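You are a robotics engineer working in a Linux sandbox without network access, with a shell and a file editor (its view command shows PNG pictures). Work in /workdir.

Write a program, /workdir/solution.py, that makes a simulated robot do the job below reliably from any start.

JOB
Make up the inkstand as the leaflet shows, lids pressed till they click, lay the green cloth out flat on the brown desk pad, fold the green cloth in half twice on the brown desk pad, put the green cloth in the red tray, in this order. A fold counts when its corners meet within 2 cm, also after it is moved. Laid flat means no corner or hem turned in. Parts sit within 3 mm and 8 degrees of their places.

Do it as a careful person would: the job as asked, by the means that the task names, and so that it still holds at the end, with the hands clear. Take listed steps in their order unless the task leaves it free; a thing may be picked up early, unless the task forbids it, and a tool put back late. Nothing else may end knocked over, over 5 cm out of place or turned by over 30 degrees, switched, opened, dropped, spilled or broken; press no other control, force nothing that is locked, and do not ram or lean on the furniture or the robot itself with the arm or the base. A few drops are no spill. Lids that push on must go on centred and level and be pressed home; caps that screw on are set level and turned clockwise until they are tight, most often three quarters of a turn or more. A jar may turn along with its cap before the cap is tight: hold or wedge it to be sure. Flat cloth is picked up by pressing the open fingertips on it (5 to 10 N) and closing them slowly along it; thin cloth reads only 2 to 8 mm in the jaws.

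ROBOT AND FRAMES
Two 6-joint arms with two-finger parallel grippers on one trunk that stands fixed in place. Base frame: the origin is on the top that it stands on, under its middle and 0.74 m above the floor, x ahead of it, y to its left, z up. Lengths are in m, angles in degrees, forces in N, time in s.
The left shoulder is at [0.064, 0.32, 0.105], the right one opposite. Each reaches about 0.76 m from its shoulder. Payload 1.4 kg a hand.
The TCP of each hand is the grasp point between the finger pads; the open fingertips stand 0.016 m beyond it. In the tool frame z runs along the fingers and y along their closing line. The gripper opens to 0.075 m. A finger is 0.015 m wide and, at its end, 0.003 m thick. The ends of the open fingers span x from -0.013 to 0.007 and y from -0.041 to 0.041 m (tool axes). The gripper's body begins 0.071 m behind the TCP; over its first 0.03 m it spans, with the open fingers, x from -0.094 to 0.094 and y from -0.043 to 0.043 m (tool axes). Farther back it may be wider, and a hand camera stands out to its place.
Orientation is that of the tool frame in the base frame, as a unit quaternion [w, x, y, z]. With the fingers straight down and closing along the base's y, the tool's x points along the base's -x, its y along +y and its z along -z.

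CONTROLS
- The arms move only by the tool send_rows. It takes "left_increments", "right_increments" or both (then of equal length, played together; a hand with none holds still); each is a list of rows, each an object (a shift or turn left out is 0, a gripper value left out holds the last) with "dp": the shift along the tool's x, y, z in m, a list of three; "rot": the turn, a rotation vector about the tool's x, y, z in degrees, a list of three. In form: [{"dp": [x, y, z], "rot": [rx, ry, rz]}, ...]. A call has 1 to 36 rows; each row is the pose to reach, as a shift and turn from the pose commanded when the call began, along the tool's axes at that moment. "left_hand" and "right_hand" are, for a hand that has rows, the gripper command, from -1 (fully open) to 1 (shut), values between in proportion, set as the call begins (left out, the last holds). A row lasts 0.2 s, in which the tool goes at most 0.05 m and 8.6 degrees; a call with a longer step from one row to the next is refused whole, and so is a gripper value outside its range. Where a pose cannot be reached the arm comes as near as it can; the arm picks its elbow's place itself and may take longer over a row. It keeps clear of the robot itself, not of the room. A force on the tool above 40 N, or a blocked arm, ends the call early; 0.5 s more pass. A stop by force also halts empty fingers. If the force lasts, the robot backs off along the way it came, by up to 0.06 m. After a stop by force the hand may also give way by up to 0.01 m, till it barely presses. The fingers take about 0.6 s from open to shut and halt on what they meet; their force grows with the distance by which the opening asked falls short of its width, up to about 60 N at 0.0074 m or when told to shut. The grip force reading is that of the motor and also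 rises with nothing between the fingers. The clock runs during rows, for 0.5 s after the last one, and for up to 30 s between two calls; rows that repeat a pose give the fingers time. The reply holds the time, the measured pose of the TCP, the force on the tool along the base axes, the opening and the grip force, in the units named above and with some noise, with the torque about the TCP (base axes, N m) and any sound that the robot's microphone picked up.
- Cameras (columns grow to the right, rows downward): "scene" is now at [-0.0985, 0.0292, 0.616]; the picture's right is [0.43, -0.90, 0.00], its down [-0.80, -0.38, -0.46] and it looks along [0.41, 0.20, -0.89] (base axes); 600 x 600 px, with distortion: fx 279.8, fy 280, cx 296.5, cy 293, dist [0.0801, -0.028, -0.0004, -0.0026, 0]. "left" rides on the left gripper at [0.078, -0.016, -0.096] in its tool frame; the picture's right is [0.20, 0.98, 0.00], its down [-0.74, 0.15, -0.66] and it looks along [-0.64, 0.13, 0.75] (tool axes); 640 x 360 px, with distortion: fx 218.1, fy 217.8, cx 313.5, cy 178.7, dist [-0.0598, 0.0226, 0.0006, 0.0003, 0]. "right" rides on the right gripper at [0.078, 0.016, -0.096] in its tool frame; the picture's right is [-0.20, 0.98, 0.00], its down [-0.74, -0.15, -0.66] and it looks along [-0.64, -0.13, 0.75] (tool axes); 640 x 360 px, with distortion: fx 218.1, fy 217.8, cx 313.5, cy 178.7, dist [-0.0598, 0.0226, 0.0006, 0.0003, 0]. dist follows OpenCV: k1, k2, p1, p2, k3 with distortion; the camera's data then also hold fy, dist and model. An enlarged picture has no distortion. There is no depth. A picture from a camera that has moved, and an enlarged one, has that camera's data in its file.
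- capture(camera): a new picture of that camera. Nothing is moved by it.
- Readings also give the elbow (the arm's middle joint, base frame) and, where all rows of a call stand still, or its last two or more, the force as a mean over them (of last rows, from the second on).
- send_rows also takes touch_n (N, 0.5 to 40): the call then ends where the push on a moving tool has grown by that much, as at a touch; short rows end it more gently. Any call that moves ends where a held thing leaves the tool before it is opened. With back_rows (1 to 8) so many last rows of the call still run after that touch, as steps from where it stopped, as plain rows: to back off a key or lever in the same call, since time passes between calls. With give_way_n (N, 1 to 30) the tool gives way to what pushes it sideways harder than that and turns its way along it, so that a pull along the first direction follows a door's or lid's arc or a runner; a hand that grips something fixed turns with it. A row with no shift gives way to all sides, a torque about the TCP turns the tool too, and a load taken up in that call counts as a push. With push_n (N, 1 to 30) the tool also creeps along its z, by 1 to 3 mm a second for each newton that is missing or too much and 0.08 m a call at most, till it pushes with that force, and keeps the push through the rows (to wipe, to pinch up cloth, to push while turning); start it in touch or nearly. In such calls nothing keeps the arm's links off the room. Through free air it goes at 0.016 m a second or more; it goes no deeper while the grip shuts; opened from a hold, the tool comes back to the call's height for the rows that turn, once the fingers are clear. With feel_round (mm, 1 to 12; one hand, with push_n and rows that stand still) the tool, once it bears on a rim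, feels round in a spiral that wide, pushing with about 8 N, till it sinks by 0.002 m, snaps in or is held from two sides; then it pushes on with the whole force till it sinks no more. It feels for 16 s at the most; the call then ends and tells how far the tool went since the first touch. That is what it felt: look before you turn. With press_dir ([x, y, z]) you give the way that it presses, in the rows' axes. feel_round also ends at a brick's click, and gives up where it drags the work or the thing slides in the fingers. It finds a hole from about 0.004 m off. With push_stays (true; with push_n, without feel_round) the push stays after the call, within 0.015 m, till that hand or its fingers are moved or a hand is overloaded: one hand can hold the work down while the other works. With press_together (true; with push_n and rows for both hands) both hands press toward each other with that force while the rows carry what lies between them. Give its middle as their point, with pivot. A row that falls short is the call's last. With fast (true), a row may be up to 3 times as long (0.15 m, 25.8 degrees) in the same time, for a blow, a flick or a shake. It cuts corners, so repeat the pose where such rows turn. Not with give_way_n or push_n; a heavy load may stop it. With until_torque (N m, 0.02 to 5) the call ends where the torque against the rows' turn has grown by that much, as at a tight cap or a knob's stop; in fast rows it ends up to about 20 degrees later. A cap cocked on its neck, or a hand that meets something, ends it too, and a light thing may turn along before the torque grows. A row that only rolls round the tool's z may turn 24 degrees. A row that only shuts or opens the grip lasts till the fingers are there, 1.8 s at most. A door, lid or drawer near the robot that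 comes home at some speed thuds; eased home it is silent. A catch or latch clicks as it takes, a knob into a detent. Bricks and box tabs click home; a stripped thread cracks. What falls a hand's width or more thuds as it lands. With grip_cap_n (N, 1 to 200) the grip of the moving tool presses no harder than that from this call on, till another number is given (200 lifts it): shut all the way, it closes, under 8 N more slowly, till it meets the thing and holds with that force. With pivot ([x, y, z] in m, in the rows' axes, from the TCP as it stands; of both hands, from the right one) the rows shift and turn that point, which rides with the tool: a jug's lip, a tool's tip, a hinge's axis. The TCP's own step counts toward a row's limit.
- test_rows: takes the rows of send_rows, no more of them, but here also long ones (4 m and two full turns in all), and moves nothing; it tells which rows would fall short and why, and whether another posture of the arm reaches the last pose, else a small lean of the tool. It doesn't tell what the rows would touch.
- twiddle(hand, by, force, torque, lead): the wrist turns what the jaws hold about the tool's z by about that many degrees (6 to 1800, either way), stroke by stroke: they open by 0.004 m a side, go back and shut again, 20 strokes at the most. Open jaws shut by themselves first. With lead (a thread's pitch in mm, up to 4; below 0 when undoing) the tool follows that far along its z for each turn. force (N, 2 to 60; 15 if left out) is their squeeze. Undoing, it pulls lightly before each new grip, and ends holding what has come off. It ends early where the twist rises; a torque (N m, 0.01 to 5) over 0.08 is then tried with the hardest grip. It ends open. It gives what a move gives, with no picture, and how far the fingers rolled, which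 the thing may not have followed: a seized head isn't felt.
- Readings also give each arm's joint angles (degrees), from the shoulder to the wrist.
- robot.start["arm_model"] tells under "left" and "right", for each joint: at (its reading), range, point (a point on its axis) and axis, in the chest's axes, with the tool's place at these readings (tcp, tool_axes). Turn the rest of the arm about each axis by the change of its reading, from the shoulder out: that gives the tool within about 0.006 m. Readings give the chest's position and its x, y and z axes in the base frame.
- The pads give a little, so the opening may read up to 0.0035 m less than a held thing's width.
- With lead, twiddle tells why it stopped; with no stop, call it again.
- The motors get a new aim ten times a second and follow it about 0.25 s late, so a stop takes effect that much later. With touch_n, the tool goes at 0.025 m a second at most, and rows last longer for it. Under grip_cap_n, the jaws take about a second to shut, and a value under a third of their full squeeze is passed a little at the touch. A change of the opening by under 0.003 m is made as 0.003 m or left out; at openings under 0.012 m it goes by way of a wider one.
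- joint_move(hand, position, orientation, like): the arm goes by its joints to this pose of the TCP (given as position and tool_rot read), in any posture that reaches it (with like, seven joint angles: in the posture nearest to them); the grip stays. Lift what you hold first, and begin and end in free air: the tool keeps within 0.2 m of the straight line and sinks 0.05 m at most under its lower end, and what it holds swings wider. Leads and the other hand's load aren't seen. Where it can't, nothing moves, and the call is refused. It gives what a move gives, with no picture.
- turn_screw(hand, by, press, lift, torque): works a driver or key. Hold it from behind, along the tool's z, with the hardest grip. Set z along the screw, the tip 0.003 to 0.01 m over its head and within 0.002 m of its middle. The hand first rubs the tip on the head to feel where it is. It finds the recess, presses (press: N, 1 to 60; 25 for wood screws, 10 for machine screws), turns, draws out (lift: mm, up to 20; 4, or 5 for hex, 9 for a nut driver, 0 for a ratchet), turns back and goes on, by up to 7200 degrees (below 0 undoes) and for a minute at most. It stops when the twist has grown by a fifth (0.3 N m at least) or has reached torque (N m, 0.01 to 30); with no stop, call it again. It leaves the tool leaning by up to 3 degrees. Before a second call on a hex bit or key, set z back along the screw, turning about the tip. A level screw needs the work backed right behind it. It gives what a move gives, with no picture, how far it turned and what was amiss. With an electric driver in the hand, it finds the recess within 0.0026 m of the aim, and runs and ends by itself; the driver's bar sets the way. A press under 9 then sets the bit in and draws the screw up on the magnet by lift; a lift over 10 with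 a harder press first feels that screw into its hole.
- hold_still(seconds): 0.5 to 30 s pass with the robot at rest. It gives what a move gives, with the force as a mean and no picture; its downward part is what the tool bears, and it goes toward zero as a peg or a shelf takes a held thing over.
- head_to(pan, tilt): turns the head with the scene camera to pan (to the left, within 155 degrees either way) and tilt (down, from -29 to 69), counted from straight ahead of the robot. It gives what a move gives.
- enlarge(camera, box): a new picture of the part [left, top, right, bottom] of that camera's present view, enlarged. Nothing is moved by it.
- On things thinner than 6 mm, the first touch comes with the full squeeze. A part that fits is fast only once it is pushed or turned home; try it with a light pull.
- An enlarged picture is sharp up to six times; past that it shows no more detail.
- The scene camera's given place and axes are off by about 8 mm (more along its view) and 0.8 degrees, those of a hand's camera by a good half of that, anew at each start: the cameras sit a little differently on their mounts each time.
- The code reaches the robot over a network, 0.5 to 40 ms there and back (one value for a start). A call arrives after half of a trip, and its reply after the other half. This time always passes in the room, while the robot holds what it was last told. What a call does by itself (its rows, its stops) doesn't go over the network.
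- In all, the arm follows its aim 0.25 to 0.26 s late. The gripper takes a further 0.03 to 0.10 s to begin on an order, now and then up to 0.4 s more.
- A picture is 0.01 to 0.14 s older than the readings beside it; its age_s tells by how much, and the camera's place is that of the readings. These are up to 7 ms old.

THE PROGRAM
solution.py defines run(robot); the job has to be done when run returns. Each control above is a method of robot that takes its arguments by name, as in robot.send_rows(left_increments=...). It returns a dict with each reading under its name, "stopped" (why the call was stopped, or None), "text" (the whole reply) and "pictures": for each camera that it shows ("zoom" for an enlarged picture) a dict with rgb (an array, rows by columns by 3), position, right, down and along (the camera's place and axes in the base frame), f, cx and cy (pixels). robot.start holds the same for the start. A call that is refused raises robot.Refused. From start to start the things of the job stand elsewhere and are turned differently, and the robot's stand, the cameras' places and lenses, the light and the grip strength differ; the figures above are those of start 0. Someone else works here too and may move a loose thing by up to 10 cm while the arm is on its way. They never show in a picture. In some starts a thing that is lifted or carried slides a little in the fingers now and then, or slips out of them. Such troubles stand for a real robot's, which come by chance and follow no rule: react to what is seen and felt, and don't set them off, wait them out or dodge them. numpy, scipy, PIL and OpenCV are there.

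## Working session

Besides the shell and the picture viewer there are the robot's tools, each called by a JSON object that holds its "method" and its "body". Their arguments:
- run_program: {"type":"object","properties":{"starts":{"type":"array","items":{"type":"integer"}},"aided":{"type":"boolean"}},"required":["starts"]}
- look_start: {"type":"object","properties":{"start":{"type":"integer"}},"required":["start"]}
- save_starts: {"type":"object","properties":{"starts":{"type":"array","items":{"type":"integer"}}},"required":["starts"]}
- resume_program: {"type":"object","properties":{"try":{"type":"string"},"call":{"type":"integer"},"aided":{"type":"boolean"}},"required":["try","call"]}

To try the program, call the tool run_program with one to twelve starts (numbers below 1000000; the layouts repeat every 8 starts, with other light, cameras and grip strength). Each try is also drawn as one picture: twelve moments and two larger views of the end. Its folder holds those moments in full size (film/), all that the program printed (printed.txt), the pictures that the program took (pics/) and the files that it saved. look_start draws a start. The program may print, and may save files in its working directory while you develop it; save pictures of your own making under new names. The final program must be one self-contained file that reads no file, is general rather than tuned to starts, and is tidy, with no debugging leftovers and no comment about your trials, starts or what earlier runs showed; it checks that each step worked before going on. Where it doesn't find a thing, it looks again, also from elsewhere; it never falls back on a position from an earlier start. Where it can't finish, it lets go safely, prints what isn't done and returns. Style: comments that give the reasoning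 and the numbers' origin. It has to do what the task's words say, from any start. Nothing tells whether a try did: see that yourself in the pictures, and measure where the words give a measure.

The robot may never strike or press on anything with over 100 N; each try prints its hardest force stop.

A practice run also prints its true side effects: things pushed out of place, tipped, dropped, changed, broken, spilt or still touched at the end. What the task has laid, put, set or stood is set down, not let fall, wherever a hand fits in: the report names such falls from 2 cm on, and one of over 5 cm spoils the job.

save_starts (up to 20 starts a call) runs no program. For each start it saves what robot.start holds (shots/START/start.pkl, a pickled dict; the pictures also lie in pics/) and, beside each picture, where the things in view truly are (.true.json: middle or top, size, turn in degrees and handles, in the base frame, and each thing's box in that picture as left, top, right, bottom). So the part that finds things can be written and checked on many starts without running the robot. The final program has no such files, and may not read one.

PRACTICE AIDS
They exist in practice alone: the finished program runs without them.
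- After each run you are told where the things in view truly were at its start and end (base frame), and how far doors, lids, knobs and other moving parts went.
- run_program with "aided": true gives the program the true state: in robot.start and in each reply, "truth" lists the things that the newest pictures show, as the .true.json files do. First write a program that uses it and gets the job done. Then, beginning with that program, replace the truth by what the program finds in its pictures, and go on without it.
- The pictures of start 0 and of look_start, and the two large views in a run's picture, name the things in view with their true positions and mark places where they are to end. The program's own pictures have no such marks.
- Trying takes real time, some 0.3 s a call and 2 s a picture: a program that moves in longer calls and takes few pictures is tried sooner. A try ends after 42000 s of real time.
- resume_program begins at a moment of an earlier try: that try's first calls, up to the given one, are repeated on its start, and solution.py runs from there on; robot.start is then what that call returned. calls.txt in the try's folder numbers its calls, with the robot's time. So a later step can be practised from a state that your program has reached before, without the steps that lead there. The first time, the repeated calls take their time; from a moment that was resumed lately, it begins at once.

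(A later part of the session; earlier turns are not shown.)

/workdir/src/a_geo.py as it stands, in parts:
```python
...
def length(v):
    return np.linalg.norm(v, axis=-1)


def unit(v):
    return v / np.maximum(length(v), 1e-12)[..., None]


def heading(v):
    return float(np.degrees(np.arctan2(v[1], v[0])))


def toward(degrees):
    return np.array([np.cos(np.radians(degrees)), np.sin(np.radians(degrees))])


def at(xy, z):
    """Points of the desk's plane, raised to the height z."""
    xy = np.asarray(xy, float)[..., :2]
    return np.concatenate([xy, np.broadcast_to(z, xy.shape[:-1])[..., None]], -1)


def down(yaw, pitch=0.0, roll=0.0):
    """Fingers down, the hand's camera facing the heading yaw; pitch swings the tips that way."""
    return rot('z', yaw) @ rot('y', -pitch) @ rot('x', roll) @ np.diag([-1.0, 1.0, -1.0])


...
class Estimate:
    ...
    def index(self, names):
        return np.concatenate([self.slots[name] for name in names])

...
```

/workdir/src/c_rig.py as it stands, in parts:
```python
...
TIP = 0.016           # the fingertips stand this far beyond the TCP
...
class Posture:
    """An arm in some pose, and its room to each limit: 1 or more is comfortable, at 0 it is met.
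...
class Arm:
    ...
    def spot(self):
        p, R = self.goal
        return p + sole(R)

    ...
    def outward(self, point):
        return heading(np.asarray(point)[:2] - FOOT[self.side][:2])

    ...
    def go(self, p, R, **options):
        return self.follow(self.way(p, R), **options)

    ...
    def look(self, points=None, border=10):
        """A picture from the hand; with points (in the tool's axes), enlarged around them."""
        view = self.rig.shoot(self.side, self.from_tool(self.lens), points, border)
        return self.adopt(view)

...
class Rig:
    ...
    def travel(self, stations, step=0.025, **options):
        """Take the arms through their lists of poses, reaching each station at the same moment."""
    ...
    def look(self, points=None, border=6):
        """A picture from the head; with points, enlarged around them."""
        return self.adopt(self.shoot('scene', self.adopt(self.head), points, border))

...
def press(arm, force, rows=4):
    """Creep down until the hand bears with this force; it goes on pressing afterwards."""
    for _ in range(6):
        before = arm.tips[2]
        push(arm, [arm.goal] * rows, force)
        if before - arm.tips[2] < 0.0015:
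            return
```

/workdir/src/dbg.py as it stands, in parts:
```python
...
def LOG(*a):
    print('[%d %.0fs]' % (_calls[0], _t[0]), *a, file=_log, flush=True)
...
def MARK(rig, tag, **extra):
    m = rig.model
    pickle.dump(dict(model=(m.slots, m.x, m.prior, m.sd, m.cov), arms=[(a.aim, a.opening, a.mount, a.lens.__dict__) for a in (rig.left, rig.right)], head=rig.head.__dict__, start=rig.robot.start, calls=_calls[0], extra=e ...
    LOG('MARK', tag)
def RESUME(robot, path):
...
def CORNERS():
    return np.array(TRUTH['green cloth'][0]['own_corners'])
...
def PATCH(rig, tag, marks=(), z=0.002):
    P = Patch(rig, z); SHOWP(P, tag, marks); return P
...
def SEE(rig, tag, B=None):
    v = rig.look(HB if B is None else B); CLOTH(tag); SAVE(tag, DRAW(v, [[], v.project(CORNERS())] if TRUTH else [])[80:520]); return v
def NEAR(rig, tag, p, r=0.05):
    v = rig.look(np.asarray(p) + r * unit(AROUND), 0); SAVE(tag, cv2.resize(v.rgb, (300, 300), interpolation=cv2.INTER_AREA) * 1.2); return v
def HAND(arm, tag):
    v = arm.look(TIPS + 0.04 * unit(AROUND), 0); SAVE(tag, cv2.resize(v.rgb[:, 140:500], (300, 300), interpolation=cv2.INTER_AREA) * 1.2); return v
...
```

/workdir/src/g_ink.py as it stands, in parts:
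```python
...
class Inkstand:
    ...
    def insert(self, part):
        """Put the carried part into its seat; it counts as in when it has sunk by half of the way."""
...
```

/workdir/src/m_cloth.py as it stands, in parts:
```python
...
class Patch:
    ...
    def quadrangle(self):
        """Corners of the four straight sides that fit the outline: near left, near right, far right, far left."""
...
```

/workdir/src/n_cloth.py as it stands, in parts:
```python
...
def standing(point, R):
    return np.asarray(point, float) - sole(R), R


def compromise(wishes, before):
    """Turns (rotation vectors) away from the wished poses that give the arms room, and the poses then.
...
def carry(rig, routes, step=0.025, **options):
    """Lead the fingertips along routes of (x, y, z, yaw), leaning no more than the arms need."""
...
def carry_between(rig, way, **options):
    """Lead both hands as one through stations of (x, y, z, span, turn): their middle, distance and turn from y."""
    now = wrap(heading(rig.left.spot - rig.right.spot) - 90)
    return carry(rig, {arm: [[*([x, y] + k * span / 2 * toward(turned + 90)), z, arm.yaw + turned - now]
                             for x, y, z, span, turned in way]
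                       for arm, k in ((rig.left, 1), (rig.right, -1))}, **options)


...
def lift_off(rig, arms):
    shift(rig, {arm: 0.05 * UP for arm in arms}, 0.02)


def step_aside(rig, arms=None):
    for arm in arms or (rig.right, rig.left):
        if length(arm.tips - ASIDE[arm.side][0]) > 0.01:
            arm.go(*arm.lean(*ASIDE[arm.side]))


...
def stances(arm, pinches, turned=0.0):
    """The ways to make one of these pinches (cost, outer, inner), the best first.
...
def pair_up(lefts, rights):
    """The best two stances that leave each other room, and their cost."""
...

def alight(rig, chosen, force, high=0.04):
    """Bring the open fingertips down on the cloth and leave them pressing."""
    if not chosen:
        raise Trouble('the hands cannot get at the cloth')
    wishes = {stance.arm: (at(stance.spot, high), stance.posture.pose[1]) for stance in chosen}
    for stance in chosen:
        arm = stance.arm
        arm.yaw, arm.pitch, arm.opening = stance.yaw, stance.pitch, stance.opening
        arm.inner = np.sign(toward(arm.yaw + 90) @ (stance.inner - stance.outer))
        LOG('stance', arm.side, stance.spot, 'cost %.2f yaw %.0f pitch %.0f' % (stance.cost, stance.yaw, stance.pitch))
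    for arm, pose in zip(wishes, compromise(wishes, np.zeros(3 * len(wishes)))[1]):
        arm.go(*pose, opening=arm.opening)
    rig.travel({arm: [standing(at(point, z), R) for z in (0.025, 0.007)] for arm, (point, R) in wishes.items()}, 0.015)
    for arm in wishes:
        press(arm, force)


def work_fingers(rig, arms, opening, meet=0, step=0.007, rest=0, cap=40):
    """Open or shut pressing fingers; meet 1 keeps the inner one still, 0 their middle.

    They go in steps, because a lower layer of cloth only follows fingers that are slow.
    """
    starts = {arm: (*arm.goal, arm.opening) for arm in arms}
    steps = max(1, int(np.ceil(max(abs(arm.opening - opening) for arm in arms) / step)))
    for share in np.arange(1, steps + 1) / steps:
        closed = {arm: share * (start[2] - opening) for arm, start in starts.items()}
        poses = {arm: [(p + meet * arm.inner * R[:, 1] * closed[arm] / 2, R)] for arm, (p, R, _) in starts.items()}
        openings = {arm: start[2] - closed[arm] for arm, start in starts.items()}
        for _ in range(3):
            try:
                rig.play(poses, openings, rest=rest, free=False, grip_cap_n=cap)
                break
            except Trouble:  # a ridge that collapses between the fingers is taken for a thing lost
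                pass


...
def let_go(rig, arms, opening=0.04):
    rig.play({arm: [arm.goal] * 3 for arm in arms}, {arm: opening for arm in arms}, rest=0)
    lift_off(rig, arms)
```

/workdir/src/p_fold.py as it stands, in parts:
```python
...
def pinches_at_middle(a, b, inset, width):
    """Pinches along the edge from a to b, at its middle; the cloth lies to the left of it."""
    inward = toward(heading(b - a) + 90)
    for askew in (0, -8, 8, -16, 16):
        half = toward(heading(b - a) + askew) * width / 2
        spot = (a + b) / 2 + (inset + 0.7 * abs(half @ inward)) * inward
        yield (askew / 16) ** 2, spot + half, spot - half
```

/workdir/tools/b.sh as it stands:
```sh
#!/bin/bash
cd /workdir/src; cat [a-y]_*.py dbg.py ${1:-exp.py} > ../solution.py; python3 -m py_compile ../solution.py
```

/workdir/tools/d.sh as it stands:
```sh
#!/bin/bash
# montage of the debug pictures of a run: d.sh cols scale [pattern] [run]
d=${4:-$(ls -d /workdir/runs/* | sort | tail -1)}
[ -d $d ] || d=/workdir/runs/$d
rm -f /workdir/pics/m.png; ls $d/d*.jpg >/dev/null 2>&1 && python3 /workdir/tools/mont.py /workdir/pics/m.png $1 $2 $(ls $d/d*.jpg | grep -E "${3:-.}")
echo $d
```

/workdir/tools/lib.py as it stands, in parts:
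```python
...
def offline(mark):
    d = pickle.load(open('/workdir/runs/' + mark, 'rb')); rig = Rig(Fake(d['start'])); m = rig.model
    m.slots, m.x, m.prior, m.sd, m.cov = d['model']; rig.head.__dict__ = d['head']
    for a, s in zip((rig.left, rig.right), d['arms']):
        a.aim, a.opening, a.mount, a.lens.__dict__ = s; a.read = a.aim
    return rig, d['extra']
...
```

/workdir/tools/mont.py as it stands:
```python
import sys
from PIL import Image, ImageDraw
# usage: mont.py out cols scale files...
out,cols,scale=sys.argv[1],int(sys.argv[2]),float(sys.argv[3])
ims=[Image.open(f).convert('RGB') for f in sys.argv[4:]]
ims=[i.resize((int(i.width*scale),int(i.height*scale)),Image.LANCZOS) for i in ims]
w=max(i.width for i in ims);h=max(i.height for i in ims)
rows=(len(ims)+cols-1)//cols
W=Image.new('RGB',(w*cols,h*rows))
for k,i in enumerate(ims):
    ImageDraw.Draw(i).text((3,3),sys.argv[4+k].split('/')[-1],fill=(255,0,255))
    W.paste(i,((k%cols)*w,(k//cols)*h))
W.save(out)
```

{"method": "resume_program", "body": {"try": "041_start0", "call": 222, "aided": true}}

```text
start 0: the program ran to its end; ended at 380 s after 30 calls; force stops 0; side effects: none; picture: runs/057_start0/film.png
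truly, at the start (base frame, m): inkstand base middle [0.11, 0.538, 0.015], turned 94.0 degrees; inkwell middle [0.278, 0.631, 0.027], turned 97.0 degrees; pen socket middle [0.375, 0.525, 0.022], turned 92.0 degrees; desk pen middle [0.355, 0.474, 0.066], turned 92.0 degrees; inkwell middle [0.35, 0.634, 0.027], turned 88.0 degrees; pen socket middle [0.259, 0.522, 0.022], turned 92.0 degrees; desk pen middle [0.283, 0.471, 0.066], turned 92.0 degrees; sand shaker middle [0.317, 0.524, 0.028], turned 92.0 degrees; inkwell lid middle [0.351, 0.574, 0.015], turned 92.0 degrees; inkwell lid middle [0.279, 0.571, 0.015], turned 92.0 degrees; green cloth middle [0.185, 0.217, 0.025], its own corners [[0.276, 0.157, 0.006], [0.256, 0.236, 0.001], [0.128, 0.3, 0.001], [0.152, 0.144, 0.001]], 18% lying open; brown desk pad top [0.2, 0.215, 0.0], turned 90.0 degrees; red tray inside top [0.235, -0.137, 0.005], turned 90.0 degrees; inkstand leaflet middle [-0.139, 0.569, 0.133], turned 78.0 degrees; red tray middle [0.235, -0.137, 0.011], turned 90.0 degrees; inkstand parts tray middle [0.316, 0.558, 0.019], turned 92.0 degrees
truly, at the end (base frame, m): inkstand base middle [0.11, 0.538, 0.015], turned 94.0 degrees; inkwell middle [0.278, 0.631, 0.027], turned 97.0 degrees; pen socket middle [0.375, 0.525, 0.022], turned 92.0 degrees; desk pen middle [0.355, 0.474, 0.066], turned 92.0 degrees; inkwell middle [0.35, 0.634, 0.027], turned 88.0 degrees; pen socket middle [0.259, 0.522, 0.022], turned 92.0 degrees; desk pen middle [0.283, 0.471, 0.066], turned 92.0 degrees; sand shaker middle [0.317, 0.524, 0.028], turned 92.0 degrees; inkwell lid middle [0.351, 0.574, 0.015], turned 92.0 degrees; inkwell lid middle [0.279, 0.571, 0.015], turned 92.0 degrees; green cloth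 middle [0.302, 0.199, 0.007], its own corners [[0.399, 0.133, 0.005], [0.406, 0.172, 0.028], [0.28, 0.352, 0.004], [0.284, 0.057, 0.001]], 41% lying open; brown desk pad top [0.2, 0.215, 0.0], turned 90.0 degrees; red tray inside top [0.235, -0.137, 0.005], turned 90.0 degrees; inkstand parts tray middle [0.316, 0.558, 0.019], turned 92.0 degrees; red tray middle [0.235, -0.137, 0.011], turned 90.0 degrees
```

```bash
cd /workdir && d=$(tools/d.sh 4 0.8); cut -c1-200 $d/log.txt | grep -v stance
```

```text
[226 344s] CLOTH 1 strip area 0.53 [[0.416, 0.045, 0.001], [0.333, 0.344, 0.008], [0.332, 0.354, 0.001], [0.415, 0.051, 0.001]] 0.51 0.01 {}
[226 344s] centre err [-0.0029  0.0051]
[236 356s] [ 22.   6. -17.  -6.]
[238 358s] 0.0016 [ 24.   6. -17.  -5.]
[241 359s] CLOTH half [[0.429, 0.136, 0.001], [0.358, 0.297, 0.007], [0.332, 0.351, 0.001], [0.413, 0.056, 0.001]] 0.44 0.09 {}
[243 361s] CLOTH up [[0.388, 0.213, 0.02], [0.379, 0.227, 0.028], [0.328, 0.351, 0.001], [0.403, 0.051, 0.001]] 0.29 0.177 {}
[245 367s] CLOTH hang [[0.466, 0.143, 0.011], [0.482, 0.143, 0.02], [0.349, 0.356, 0.001], [0.401, 0.051, 0.001]] 0.29 0.171 {}
[247 372s] CLOTH down [[0.391, 0.146, 0.006], [0.391, 0.18, 0.028], [0.284, 0.352, 0.003], [0.287, 0.061, 0.001]] 0.37 0.028 {}
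[247 372s] MARK down
[252 380s] CLOTH 7 end area 0.41 [[0.399, 0.133, 0.005], [0.406, 0.172, 0.028], [0.28, 0.352, 0.004], [0.284, 0.057, 0.001]] 0.41 0.028 {}
[253 380s] MARK end
```

View /workdir/pics/m.png

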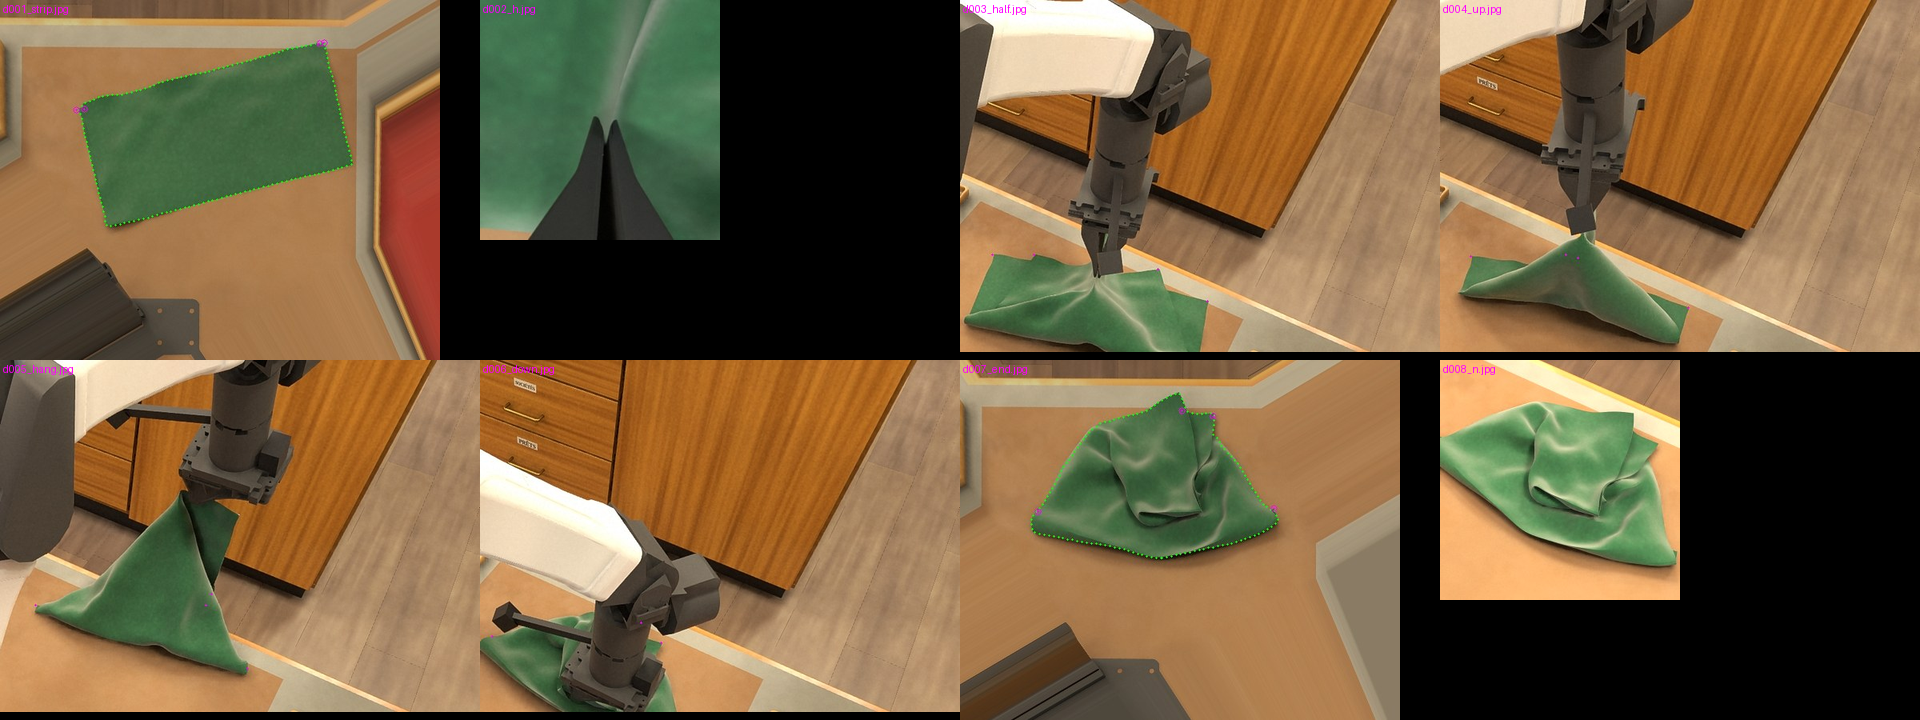

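```bash
cd /workdir && cat > src/exp.py <<'E'
def main(robot):
    rig, _ = RESUME(robot, '/workdir/runs/041_start0/mark_strip.pkl'); L, R = rig.left, rig.right
    P = PATCH(rig, 'strip'); q = P.quadrangle(); along = unit(q[3] - q[2])
    cost, chosen = pair_up(stances(L, pinches_at_middle(q[2], q[3], 0.014, 0.068), 75), stances(R, pinches_at_middle(q[0], q[1], 0.012, 0.068), 75))
    alight(rig, chosen, 8); rig.look(); c0 = CORNERS()
    D = lambda: (rig.look(), ((CORNERS() - c0)[[0, 3, 1, 2], :2] @ along * 1000).round())[1]
    work_fingers(rig, [L, R], 0.019, 0); LOG(D(), L.width, R.width); MARK(rig, 'ridge')
    work_fingers(rig, [L, R], 0.0, 0, 1, 2, 200); LOG(D(), L.width, R.width); HAND(L, 'h'); HAND(R, 'h')
    span, m = length(L.spot - R.spot), (L.spot + R.spot) / 2
    carry_between(rig, [(m[0], m[1], 0.08, span, -75)]); LOG(D(), L.width, R.width); SEE(rig, 'up')
    carry_between(rig, [(0.33, 0.16, 0.16, span, -60), (0.40, 0.15, 0.16, span, -10), (0.48, 0.14, 0.16, span, 0)]); SEE(rig, 'hang')
    carry_between(rig, [(x, 0.14, z, span, 0) for x, z in [(0.48, 0.06), (0.43, 0.025), (0.25, 0.02), (0.22, 0.008)]]); SEE(rig, 'down'); LOG(L.width, R.width)
    MARK(rig, 'down')
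    let_go(rig, [L, R], 0.06); step_aside(rig); PATCH(rig, 'end'); NEAR(rig, 'n', [0.27, 0.14, 0], 0.12); MARK(rig, 'end')
E
tools/b.sh
```

```text
(no output)
```

{"method": "resume_program", "body": {"try": "041_start0", "call": 222, "aided": true}}

```text
start 0: the program ran to its end; ended at 406 s after 37 calls; force stops 0; side effects: none; picture: runs/058_start0/film.png
truly, at the start (base frame, m): inkstand base middle [0.11, 0.538, 0.015], turned 94.0 degrees; inkwell middle [0.278, 0.631, 0.027], turned 97.0 degrees; pen socket middle [0.375, 0.525, 0.022], turned 92.0 degrees; desk pen middle [0.355, 0.474, 0.066], turned 92.0 degrees; inkwell middle [0.35, 0.634, 0.027], turned 88.0 degrees; pen socket middle [0.259, 0.522, 0.022], turned 92.0 degrees; desk pen middle [0.283, 0.471, 0.066], turned 92.0 degrees; sand shaker middle [0.317, 0.524, 0.028], turned 92.0 degrees; inkwell lid middle [0.351, 0.574, 0.015], turned 92.0 degrees; inkwell lid middle [0.279, 0.571, 0.015], turned 92.0 degrees; green cloth middle [0.185, 0.217, 0.025], its own corners [[0.276, 0.157, 0.006], [0.256, 0.236, 0.001], [0.128, 0.3, 0.001], [0.152, 0.144, 0.001]], 18% lying open; brown desk pad top [0.2, 0.215, 0.0], turned 90.0 degrees; red tray inside top [0.235, -0.137, 0.005], turned 90.0 degrees; inkstand leaflet middle [-0.139, 0.569, 0.133], turned 78.0 degrees; red tray middle [0.235, -0.137, 0.011], turned 90.0 degrees; inkstand parts tray middle [0.316, 0.558, 0.019], turned 92.0 degrees
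truly, at the end (base frame, m): inkstand base middle [0.11, 0.538, 0.015], turned 94.0 degrees; inkwell middle [0.278, 0.631, 0.027], turned 97.0 degrees; pen socket middle [0.375, 0.525, 0.022], turned 92.0 degrees; desk pen middle [0.355, 0.474, 0.066], turned 92.0 degrees; inkwell middle [0.35, 0.634, 0.027], turned 88.0 degrees; pen socket middle [0.259, 0.522, 0.022], turned 92.0 degrees; desk pen middle [0.283, 0.471, 0.066], turned 92.0 degrees; sand shaker middle [0.317, 0.524, 0.028], turned 92.0 degrees; inkwell lid middle [0.351, 0.574, 0.015], turned 92.0 degrees; inkwell lid middle [0.279, 0.571, 0.015], turned 92.0 degrees; green cloth middle [0.294, 0.14, 0.004], its own corners [[0.384, 0.206, 0.001], [0.347, 0.216, 0.001], [0.373, 0.208, 0.001], [0.381, 0.203, 0.001]], 25% lying open; brown desk pad top [0.2, 0.215, 0.0], turned 90.0 degrees; red tray inside top [0.235, -0.137, 0.005], turned 90.0 degrees; inkstand parts tray middle [0.316, 0.558, 0.019], turned 92.0 degrees; red tray middle [0.235, -0.137, 0.011], turned 90.0 degrees
```

```bash
cd /workdir && d=$(tools/d.sh 4 0.8); cut -c1-200 $d/log.txt
```

```text
[226 344s] CLOTH 1 strip area 0.53 [[0.416, 0.045, 0.001], [0.333, 0.344, 0.008], [0.332, 0.354, 0.001], [0.415, 0.051, 0.001]] 0.51 0.01 {}
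[226 344s] stance left [0.3647 0.195 ] cost 0.09 yaw 14 pitch -18
[226 344s] stance right [0.2393 0.1661] cost 0.61 yaw 22 pitch 36
[242 376s] [ 23.  18. -21. -18.] 0.0176 0.0187
[242 376s] MARK ridge
[244 382s] [ 23.  18. -26. -18.] 0.0101 0.0031
[248 384s] [ 53.  49. -58. -51.] 0.0032 0.0031
[249 384s] CLOTH up [[0.393, 0.094, 0.001], [0.345, 0.287, 0.004], [0.339, 0.303, 0.001], [0.391, 0.096, 0.001]] 0.33 0.093 {}
[251 389s] CLOTH hang [[0.491, 0.21, 0.019], [0.461, 0.214, 0.035], [0.483, 0.205, 0.008], [0.491, 0.201, 0.008]] 0.08 0.175 {}
[253 395s] CLOTH down [[0.366, 0.199, 0.002], [0.334, 0.21, 0.001], [0.358, 0.2, 0.001], [0.365, 0.195, 0.001]] 0.23 0.031 {}
[253 395s] 0.0031 0.0032
[253 395s] MARK down
[259 405s] CLOTH 7 end area 0.25 [[0.384, 0.206, 0.001], [0.347, 0.216, 0.001], [0.373, 0.208, 0.001], [0.381, 0.203, 0.001]] 0.25 0.027 {}
[260 405s] MARK end
```

View /workdir/pics/m.png

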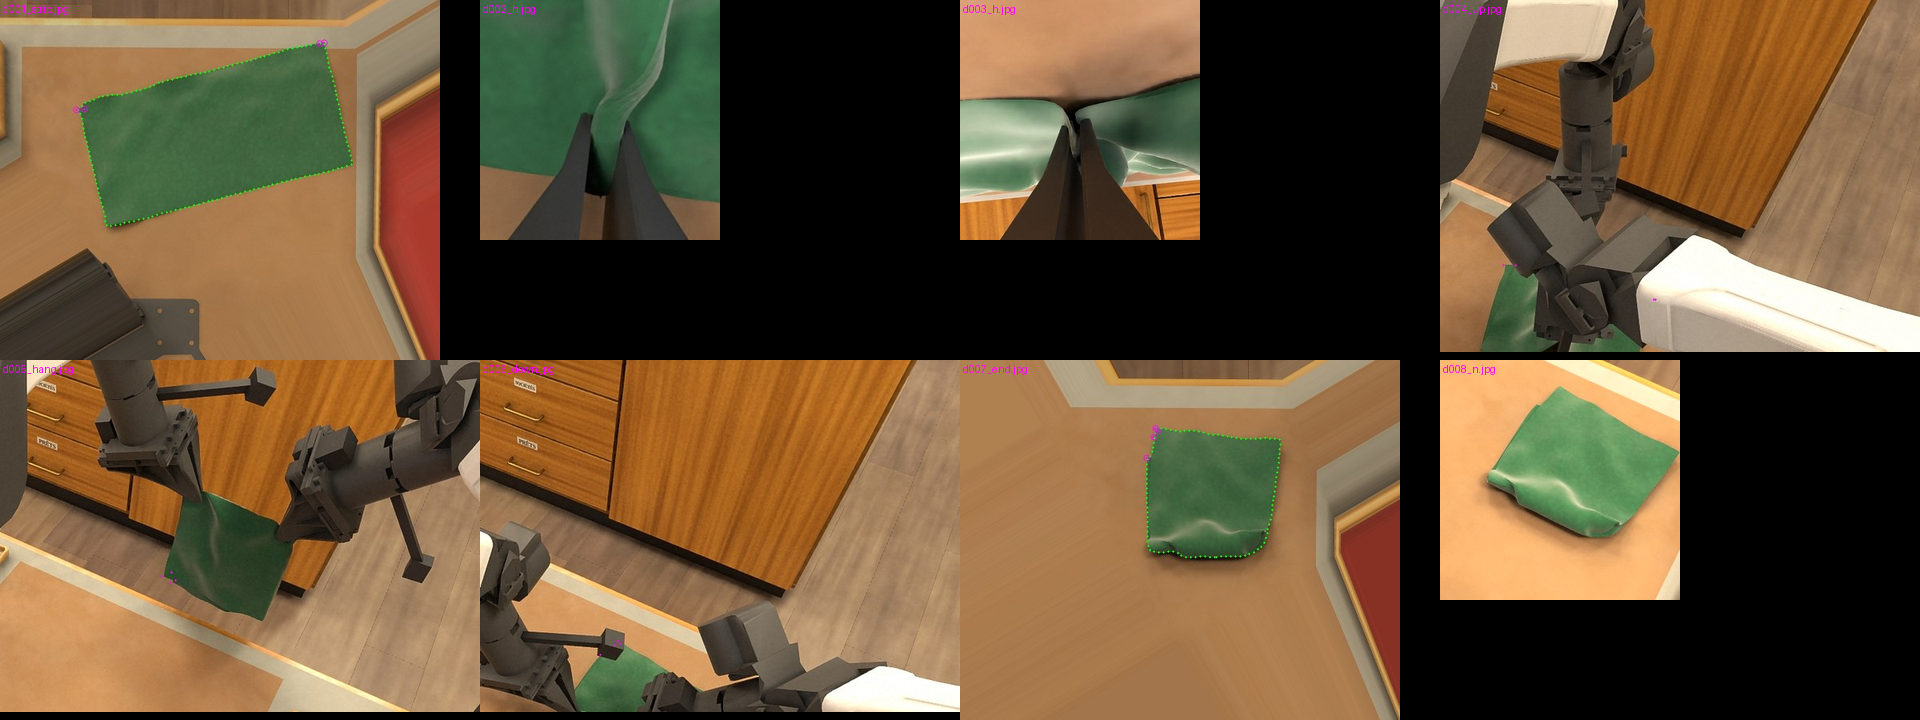

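```bash
cd /workdir; cat src/exp_release.txt src/exp_trial.txt | cut -c1-220; for r in 036 037 038 039 040; do echo == $r; grep CLOTH runs/${r}_start0/log.txt | cut -c1-140 | tail -5; done
```

```text
def both(rig, stations, **o):
    L, R = rig.left, rig.right
    S = {arm: [over(at(np.array([x, y]) + k * s / 2 * toward(yaw + 90), z), down(yaw, pitch)) for x, y, z, s, yaw, pitch in stations] for arm, k in ((L, 1), (R, -1))}
    LOG('ease', [(round(L.ease(a, R.balls(b)), 1), round(R.ease(b), 1)) for a, b in zip(S[L], S[R])])
    return rig.travel(S, free=False, **o)
def main(robot):
    rig, e = RESUME(robot, '/workdir/runs/027_start0/mark_hang.pkl'); L, R = rig.left, rig.right
    both(rig, [(0.45, 0.17, 0.31, 0.195, 0, 50), (0.43, 0.17, 0.24, 0.195, 5, 50), (0.30, 0.155, 0.12, 0.195, 10, 50), (0.235, 0.14, 0.05, 0.195, 10, 50)])
    LOG(L.force, R.force)
    B = np.array([[x, y, 0.02] for x in (0.15, 0.4) for y in (0, 0.3)])
    def pics():
        SEE(rig, 'h', B); SAVE('L', L.look().rgb[::-1, ::-1] * 1.3); SAVE('R', R.look().rgb[::-1, ::-1] * 1.3)
    pics(); MARK(rig, 'low')
    rig.play({a: [a.goal] * 3 for a in (L, R)}, {L: 0.05, R: 0.05}, rest=0)
    pics()
    both(rig, [(0.225, 0.14, 0.09, 0.195, 10, 30)]); step_aside(rig, [R, L])
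    PATCH(rig, 'flat'); MARK(rig, 'flat')
def trial(arm, edge, along, inward, inset, w, force, cap, pitch):
    spot = edge + inset * inward
    yaw = min((heading(inward), heading(-inward)), key=lambda y: abs(wrap(y - arm.outward(spot))))
    arm.yaw, arm.pitch, arm.spot = yaw, pitch, spot
    arm.go(*standing(spot, 0.035, yaw, pitch), opening=w)
    alight(arm, force); arm.rig.look(); c0 = CORNERS()
    D = lambda: (arm.rig.look(), ((CORNERS() - c0)[[0, 3, 1, 2], :2] @ along * 1000).round())[1]
    ws = []
    for k in range(6):
        push(arm, [arm.goal] * 5, float(force), 0.0, grip_cap_n=float(cap)); ws.append(arm.width)
        if len(ws) > 1 and ws[-2] - ws[-1] < 0.0005 or ws[-1] < 0.006: break
    d1 = D(); g = arm.goal
    try: arm.move(g[0] + UP * 0.03, step=0.01)
    except Trouble as t: LOG(t)
    HAND(arm, 'h')
    LOG('TRIAL inset', inset, 'w', w, 'F', force, 'cap', cap, 'pitch', pitch, '->', ws, arm.width, d1, D())
    arm.move(g[0] + UP * 0.004, step=0.01)
    press(arm, force); push(arm, [arm.goal] * 5, force, w + 0.01, grip_cap_n=40)
    arm.move(arm.goal[0] + 0.04 * UP)
def main(robot):
    rig, _ = RESUME(robot, '/workdir/runs/041_start0/mark_strip.pkl'); L, R = rig.left, rig.right
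    for args in [(0.024, 0.047, 7, 7, -15), (0.024, 0.047, 7, 40, -15), (0.015, 0.047, 7, 15, 0), (0.015, 0.03, 5, 7, -15)]:
        P = PATCH(rig, 'strip'); q = P.quadrangle()
        along = unit(q[3] - q[2]); inward = np.array([-along[1], along[0]])
        trial(L, (q[2] + q[3]) / 2, along, inward, *args)
        step_aside(rig)
== 036
[158 235s] CLOTH 1 a area 1.05 [[0.456, 0.024, -0.003], [0.427, 0.329, 0.009], [0.121, 0.307, 0.005], [0.142, 0.01, 0.001]] 0.96 0.016 {}
[168 255s] CLOTH 2 end area 1.08 [[0.433, 0.009, 0.001], [0.424, 0.317, 0.009], [0.116, 0.322, 0.001], [0.119, 0.015, 0.001]] 0.97 0.01 {}
== 037
[181 278s] CLOTH hang [[0.387, 0.012, 0.023], [0.391, 0.312, 0.025], [0.362, 0.324, 0.019], [0.37, 0.026, 0.022]] 0.1 0.179 {}
[183 282s] CLOTH low [[0.335, 0.009, 0.001], [0.354, 0.315, 0.019], [0.354, 0.326, 0.001], [0.334, 0.013, 0.001]] 0.47 0.024 {}
[191 291s] CLOTH 5 end area 0.48 [[0.344, 0.012, 0.001], [0.355, 0.315, 0.019], [0.354, 0.326, 0.001], [0.341, 0.015, 0.001]] 0.48 0.019 {}
== 038
[185 287s] CLOTH low [[0.359, 0.008, 0.001], [0.353, 0.319, 0.008], [0.354, 0.329, 0.001], [0.356, 0.014, 0.001]] 0.49 0.023 {}
[191 296s] CLOTH 2 end area 0.53 [[0.359, 0.008, 0.001], [0.353, 0.319, 0.008], [0.354, 0.329, 0.001], [0.356, 0.014, 0.001]] 0.53 0.01 {}
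[197 308s] CLOTH hang [[0.357, 0.188, 0.033], [0.32, 0.21, 0.038], [0.308, 0.283, 0.001], [0.293, 0.07, 0.001]] 0.2 0.19 {}
== 039
[235 365s] CLOTH 6 end area 0.49 [[0.381, 0.035, 0.002], [0.363, 0.321, 0.011], [0.356, 0.342, 0.001], [0.404, 0.035, 0.001]] 0.49 0.023 {}
== 040
```

```bash
cd /workdir
cat /tmp/t1.py; cat tools/lib.py
```

```text
import sys; sys.path.insert(0, '/workdir/tools')
from lib import *
import lib
lib.LOG = print
rig, _ = offline('041_start0/mark_strip.pkl'); L, R = rig.left, rig.right
def play(paths, openings=None, **k):
    for a, p in paths.items(): a.aim = a.read = a.as_read(p[-1]); a.width = 0.003
    for a, o in (openings or {}).items(): a.opening = o
rig.play = play
q = np.array([[0.185, 0.3155], [0.264, 0.009], [0.4178, 0.0446], [0.3389, 0.3523]])
t = time.time()
cost, chosen = pair_up(stances(L, pinches_at_middle(q[2], q[3], 0.014, 0.062), 75), stances(R, pinches_at_middle(q[0], q[1], 0.012, 0.062), 75)); print(cost, time.time() - t)
alight(rig, chosen, 7); gather(rig, [L, R], 0, 0.002); print(time.time() - t)
span, m = length(L.spot - R.spot), (L.spot + R.spot) / 2
for w in [(m[0], m[1], 0.08, span, -75), (0.33, 0.16, 0.16, span, -60), (0.40, 0.15, 0.16, span, -10), (0.48, 0.14, 0.16, span, 0)] + [(x, 0.14, z, span, 0) for x, z in [(0.48, 0.06), (0.43, 0.025), (0.25, 0.02), (0.22, 0.008)]]:
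    carry_between(rig, [w]); print(np.round(w, 2), [turn_of(a.goal[1] @ down(a.yaw, a.pitch).T).round() for a in (L, R)], '%.1f' % (time.time() - t))
import glob, os, pickle, json, sys
os.makedirs('/tmp/w', exist_ok=True); os.chdir('/tmp/w')
for f in sorted(glob.glob('/workdir/src/[a-y]_*.py')) + ['/workdir/src/dbg.py']:
    exec(compile(open(f).read(), f, 'exec'))
def loadpic(path):
    d = json.load(open(path[:-4] + '.json')); d['rgb'] = np.array(Image.open(path).convert('RGB')); return d
class Fake:
    Refused = Exception
    def __init__(s, start): s.start = start
def offline(mark):
    d = pickle.load(open('/workdir/runs/' + mark, 'rb')); rig = Rig(Fake(d['start'])); m = rig.model
    m.slots, m.x, m.prior, m.sd, m.cov = d['model']; rig.head.__dict__ = d['head']
    for a, s in zip((rig.left, rig.right), d['arms']):
        a.aim, a.opening, a.mount, a.lens.__dict__ = s; a.read = a.aim
    return rig, d['extra']
def show(ims, cols, name='m'):
    h = max(i.shape[0] for i in ims); w = max(i.shape[1] for i in ims); rows = -(-len(ims) // cols)
    W = np.zeros((h * rows, w * cols, 3), np.uint8)
    for k, i in enumerate(ims):
        i = np.clip(i, 0, 255); i = np.dstack([i] * 3) if i.ndim == 2 else i
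        W[k // cols * h:k // cols * h + i.shape[0], k % cols * w:k % cols * w + i.shape[1]] = i
    Image.fromarray(W).save('/workdir/pics/%s.png' % name)
```

```bash
cd /workdir && cat > /tmp/t2.py <<'E'
import sys; sys.path.insert(0, '/workdir/tools')
from lib import *
rig, _ = offline('041_start0/mark_strip.pkl'); L, R = rig.left, rig.right
# hand outside the cloth at N, pointing inward; yaw = inward heading with pitch>0, or opposite with pitch<0
for phi in (30, 45, 60, 75, 90):
  for c in ((0.25, 0.16), (0.25, 0.10), (0.28, 0.2)):
    v = toward(phi); N = np.array(c) + 0.07 * v; M = np.array(c) - 0.065 * v
    out = []
    for yaw, ps in ((phi + 180, (35, 45, 50, 55, 60)), (phi, (-30, -35, -40, -45))):
        out.append([round(Posture(L, standing(at(N, 0), down(yaw, p)), 0.05).room.min(), 1) for p in ps])
    r = [round(Posture(R, standing(at(M, 0), down(phi, p)), 0.05).room.min(), 1) for p in (0, 20, 35, 50)]
    print(phi, c, out, r)
E
python3 /tmp/t2.py
```

```text
30 (0.25, 0.16) [[-3.4, -4.2, -4.7, -5.1, -5.6], [1.4, 0.8, 0.3, -0.3]] [2.1, 4.6, 2.9, -0.3]
30 (0.25, 0.1) [[-2.1, -3.1, -3.7, -4.2, -4.8], [1.6, 1.0, 0.5, -0.1]] [3.4, 2.6, 0.7, -0.4]
30 (0.28, 0.2) [[-4.3, -5.0, -5.4, -5.7, -6.1], [0.7, 0.0, -0.6, -1.2]] [-2.8, 4.4, 3.0, -0.3]
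45 (0.25, 0.16) [[-2.0, -3.1, -3.7, -4.2, -4.8], [2.3, 1.8, 1.3, 0.4]] [2.2, 4.4, 2.6, -0.3]
45 (0.25, 0.1) [[-0.5, -1.7, -2.3, -3.0, -3.7], [2.7, 2.3, 1.5, 0.4]] [3.5, 3.6, 2.1, -0.3]
45 (0.28, 0.2) [[-3.0, -3.9, -4.4, -4.9, -5.4], [1.5, 1.0, 0.4, -0.1]] [-2.4, 5.2, 3.0, -0.3]
60 (0.25, 0.16) [[-0.4, -1.7, -2.4, -3.1, -3.8], [3.2, 2.5, 1.5, 0.4]] [2.2, 5.6, 3.0, -0.3]
60 (0.25, 0.1) [[1.4, 0.1, -0.6, -1.5, -2.6], [3.5, 2.5, 1.5, 0.4]] [3.5, 5.8, 3.0, -0.3]
60 (0.28, 0.2) [[-1.6, -2.7, -3.3, -3.9, -4.5], [2.4, 2.0, 1.5, 0.4]] [-2.2, 5.6, 3.0, -0.3]
75 (0.25, 0.16) [[1.4, -0.0, -0.8, -1.7, -2.6], [3.5, 2.5, 1.5, 0.4]] [2.2, 6.1, 3.0, -0.3]
75 (0.25, 0.1) [[3.0, 0.8, -0.3, -1.5, -2.6], [3.5, 2.5, 1.5, 0.4]] [3.5, 6.1, 3.0, -0.3]
75 (0.28, 0.2) [[0.0, -1.3, -2.0, -2.7, -3.5], [3.4, 2.5, 1.5, 0.4]] [-2.3, 5.6, 3.0, -0.3]
90 (0.25, 0.16) [[3.0, 0.8, -0.3, -1.5, -2.6], [3.5, 2.5, 1.5, 0.4]] [2.2, 6.1, 3.0, -0.3]
90 (0.25, 0.1) [[3.0, 0.8, -0.3, -1.5, -2.6], [3.4, 2.5, 1.5, 0.4]] [3.5, 6.1, 3.0, -0.3]
90 (0.28, 0.2) [[2.0, 0.6, -0.3, -1.5, -2.6], [3.5, 2.5, 1.5, 0.4]] [-2.5, 5.1, 3.0, -0.3]
```

```bash
cd /workdir && cat > /tmp/t2.py <<'E'
import sys; sys.path.insert(0, '/workdir/tools')
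from lib import *
rig, _ = offline('041_start0/mark_strip.pkl'); L, R = rig.left, rig.right
def scoop(pt, head, s, tilt, o=0.04):
    Rm = down(head - 90 * s, 0, s * tilt)
    assert Rm[:2, 2] @ toward(head) > 0.3
    low = -np.sign(Rm[2, 1])
    return pt - Rm @ [-0.001, low * (o / 2 + 0.003), TIP], Rm
for phi in (15, 30, 45, 60, 75, 90):
  for c in ((0.25, 0.16), (0.25, 0.10)):
    v = toward(phi); N = np.array(c) + 0.085 * v; M = np.array(c) - 0.085 * v
    f = lambda a, P, h: [[round(Posture(a, scoop(at(P, 0), h, s, t), 0.04).room.min(), 1) for t in (40, 50, 60, 70)] for s in (1, -1)]
    print(phi, c, f(L, N, phi + 180), f(R, M, phi))
print('edge')
for z in (0.16, 0.05):
  print([[[round(Posture(a, scoop(np.array([0.48, y, z]), h, s, t, 0), 0.0).room.min(), 1) for t in (40, 50, 60, 70)] for s in (1, -1)] for a, y, h in ((L, 0.2, -90), (R, 0.07, 90))])
E
python3 /tmp/t2.py
```

```text
15 (0.25, 0.16) [[-0.7, -2.0, -3.3, -4.7], [-1.1, -2.7, -4.4, -6.6]] [[-5.0, -5.2, -5.2, -5.0], [4.5, 3.2, 2.1, 1.2]]
15 (0.25, 0.1) [[-0.6, -2.0, -3.4, -4.9], [-1.4, -3.1, -5.4, -7.2]] [[-4.9, -5.2, -5.4, -5.4], [2.9, 1.3, 0.3, -0.2]]
30 (0.25, 0.16) [[0.2, -1.0, -2.2, -3.4], [-0.3, -1.6, -3.1, -4.6]] [[-2.1, -2.0, -1.5, -1.5], [3.7, 1.9, 0.5, -0.6]]
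30 (0.25, 0.1) [[-0.5, -0.7, -2.0, -3.2], [-0.1, -1.5, -3.1, -4.8]] [[-1.9, -1.8, -1.5, -0.7], [1.3, -0.8, -2.5, -4.3]]
45 (0.25, 0.16) [[-0.4, -0.0, -1.1, -2.2], [0.8, -0.4, -1.8, -3.2]] [[0.5, 0.7, 1.1, 1.3], [2.9, 0.9, -0.9, -2.3]]
45 (0.25, 0.1) [[-1.8, -0.7, -0.5, -1.7], [1.3, 0.1, -1.2, -2.8]] [[0.9, 1.1, 1.3, 0.7], [2.0, 0.6, -0.3, -0.6]]
60 (0.25, 0.16) [[-1.6, -0.5, 0.1, -1.0], [1.9, 0.9, -0.4, -1.7]] [[2.9, 3.0, 2.8, 1.3], [4.1, 2.9, 1.9, 1.2]]
60 (0.25, 0.1) [[-3.5, -2.1, -0.7, -0.1], [2.7, 1.9, 0.7, -0.8]] [[3.5, 2.5, 1.3, 0.4], [3.0, 2.3, 1.6, 0.9]]
75 (0.25, 0.16) [[-3.1, -1.6, -0.2, 0.3], [3.1, 2.3, 1.2, -0.2]] [[5.2, 4.5, 3.0, 1.3], [3.3, 3.3, 2.8, 1.3]]
75 (0.25, 0.1) [[-5.6, -4.0, -2.3, -0.3], [4.3, 3.7, 2.8, 1.3]] [[4.5, 3.3, 2.2, 1.3], [2.9, 2.4, 1.2, 0.4]]
90 (0.25, 0.16) [[-5.0, -3.1, -1.3, 0.5], [2.0, 1.9, 2.0, 1.3]] [[5.8, 4.5, 3.0, 1.3], [0.9, 1.1, 1.4, 1.3]]
90 (0.25, 0.1) [[-7.0, -6.9, -4.8, -2.3], [3.4, 2.8, 2.4, 1.3]] [[5.8, 4.5, 3.0, 1.3], [0.2, 0.4, 0.7, 1.1]]
edge
[[[-7.1, -6.4, -5.4, -4.0], [-2.9, -3.0, -3.4, -4.2]], [[-5.1, -1.6, 3.3, 3.5], [-2.4, -2.1, -1.5, -0.5]]]
[[[-7.1, -6.4, -5.4, -4.0], [1.3, 1.2, 0.8, -0.3]], [[2.0, 4.3, 4.4, 3.5], [-2.4, -2.1, -1.5, -0.5]]]
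```

```bash
cd /workdir && cat >> src/n_cloth.py <<'E'


def slide(rig, routes):
    """Press lightly on the cloth and draw it over the desk; routes gives the spots for each hand."""
    for arm, route in routes.items():
        arm.yaw, arm.pitch, arm.opening = arm.outward(route[0]), 0.0, 0.004
    wishes = {arm: (at(route[0], 0.03), down(arm.yaw)) for arm, route in routes.items()}
    set_down(rig, wishes, 4)
    carry(rig, {arm: [[*spot, arm.spot[2], arm.yaw] for spot in route[1:]] for arm, route in routes.items()}, 0.008)
    lift_off(rig, list(routes))
E
python3 - <<'E'
s=open('/workdir/src/n_cloth.py').read()
old=s[s.index("    for arm, pose in zip(wishes, compromise(wishes, np.zeros"):s.index("def work_fingers")]
s=s.replace(old,"    set_down(rig, wishes, force)\n\n\n")
s=s.replace("def alight(", "def set_down(rig, wishes, force):\n"+'''    poses = dict(zip(wishes, compromise(wishes, np.zeros(3 * len(wishes)))[1]))
    for arm, pose in poses.items():
        arm.go(*pose, opening=arm.opening)
    low = compromise({arm: (at(point, 0.007), R) for arm, (point, R) in wishes.items()}, np.zeros(3 * len(wishes)))[1]
    rig.travel({arm: [standing(at(point, z), R if arm.opening > 0.01 else pose[1]) for z in (0.025, 0.007)]
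                for (arm, (point, R)), pose in zip(wishes.items(), low)}, 0.015)
    for arm in wishes:
        press(arm, force)


def alight(''')
open('/workdir/src/n_cloth.py','w').write(s)
E
cat > src/exp.py <<'E'
def scoop(pt, head, s, tilt, o):
    Rm = down(head - 90 * s, 0, s * tilt)
    return pt - Rm @ [-0.001, -np.sign(Rm[2, 1]) * (o / 2 + 0.003), TIP], Rm
def main(robot):
    rig, _ = RESUME(robot, '/workdir/runs/041_start0/mark_strip.pkl'); L, R = rig.left, rig.right
    P = PATCH(rig, 'strip'); q = P.quadrangle(); phi = heading(q[3] - q[2]) - 90
    way = np.linspace([*q.mean(0), phi], [0.25, 0.125, 80], 7)
    slide(rig, {a: [w[:2] + k * 0.125 * toward(w[2] + 90) for w in way] for a, k in ((L, 1), (R, -1))})
    step_aside(rig); P = PATCH(rig, 'turned'); MARK(rig, 'turned')
E
tools/b.sh
```

```text
(no output)
```

{"method": "resume_program", "body": {"try": "041_start0", "call": 222, "aided": true}}

```text
start 0: the program ran to its end; ended at 375 s after 17 calls; force stops 0; side effects: none; picture: runs/059_start0/film.png
truly, at the start (base frame, m): inkstand base middle [0.11, 0.538, 0.015], turned 94.0 degrees; inkwell middle [0.278, 0.631, 0.027], turned 97.0 degrees; pen socket middle [0.375, 0.525, 0.022], turned 92.0 degrees; desk pen middle [0.355, 0.474, 0.066], turned 92.0 degrees; inkwell middle [0.35, 0.634, 0.027], turned 88.0 degrees; pen socket middle [0.259, 0.522, 0.022], turned 92.0 degrees; desk pen middle [0.283, 0.471, 0.066], turned 92.0 degrees; sand shaker middle [0.317, 0.524, 0.028], turned 92.0 degrees; inkwell lid middle [0.351, 0.574, 0.015], turned 92.0 degrees; inkwell lid middle [0.279, 0.571, 0.015], turned 92.0 degrees; green cloth middle [0.185, 0.217, 0.025], its own corners [[0.276, 0.157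, 0.006], [0.256, 0.236, 0.001], [0.128, 0.3, 0.001], [0.152, 0.144, 0.001]], 18% lying open; brown desk pad top [0.2, 0.215, 0.0], turned 90.0 degrees; red tray inside top [0.235, -0.137, 0.005], turned 90.0 degrees; inkstand leaflet middle [-0.139, 0.569, 0.133], turned 78.0 degrees; red tray middle [0.235, -0.137, 0.011], turned 90.0 degrees; inkstand parts tray middle [0.316, 0.558, 0.019], turned 92.0 degrees
truly, at the end (base frame, m): inkstand base middle [0.11, 0.538, 0.015], turned 94.0 degrees; inkwell middle [0.278, 0.631, 0.027], turned 97.0 degrees; pen socket middle [0.375, 0.525, 0.022], turned 92.0 degrees; desk pen middle [0.355, 0.474, 0.066], turned 92.0 degrees; inkwell middle [0.35, 0.634, 0.027], turned 88.0 degrees; pen socket middle [0.259, 0.522, 0.022], turned 92.0 degrees; desk pen middle [0.283, 0.471, 0.066], turned 92.0 degrees; sand shaker middle [0.317, 0.524, 0.028], turned 92.0 degrees; inkwell lid middle [0.351, 0.574, 0.015], turned 92.0 degrees; inkwell lid middle [0.279, 0.571, 0.015], turned 92.0 degrees; green cloth middle [0.242, 0.137, 0.002], its own corners [[0.415, 0.17, 0.001], [0.125, 0.241, 0.01], [0.123, 0.248, 0.001], [0.411, 0.171, 0.001]], 50% lying open; brown desk pad top [0.2, 0.215, 0.0], turned 90.0 degrees; red tray inside top [0.235, -0.137, 0.005], turned 90.0 degrees; inkstand parts tray middle [0.316, 0.558, 0.019], turned 92.0 degrees; red tray middle [0.235, -0.137, 0.011], turned 90.0 degrees
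```

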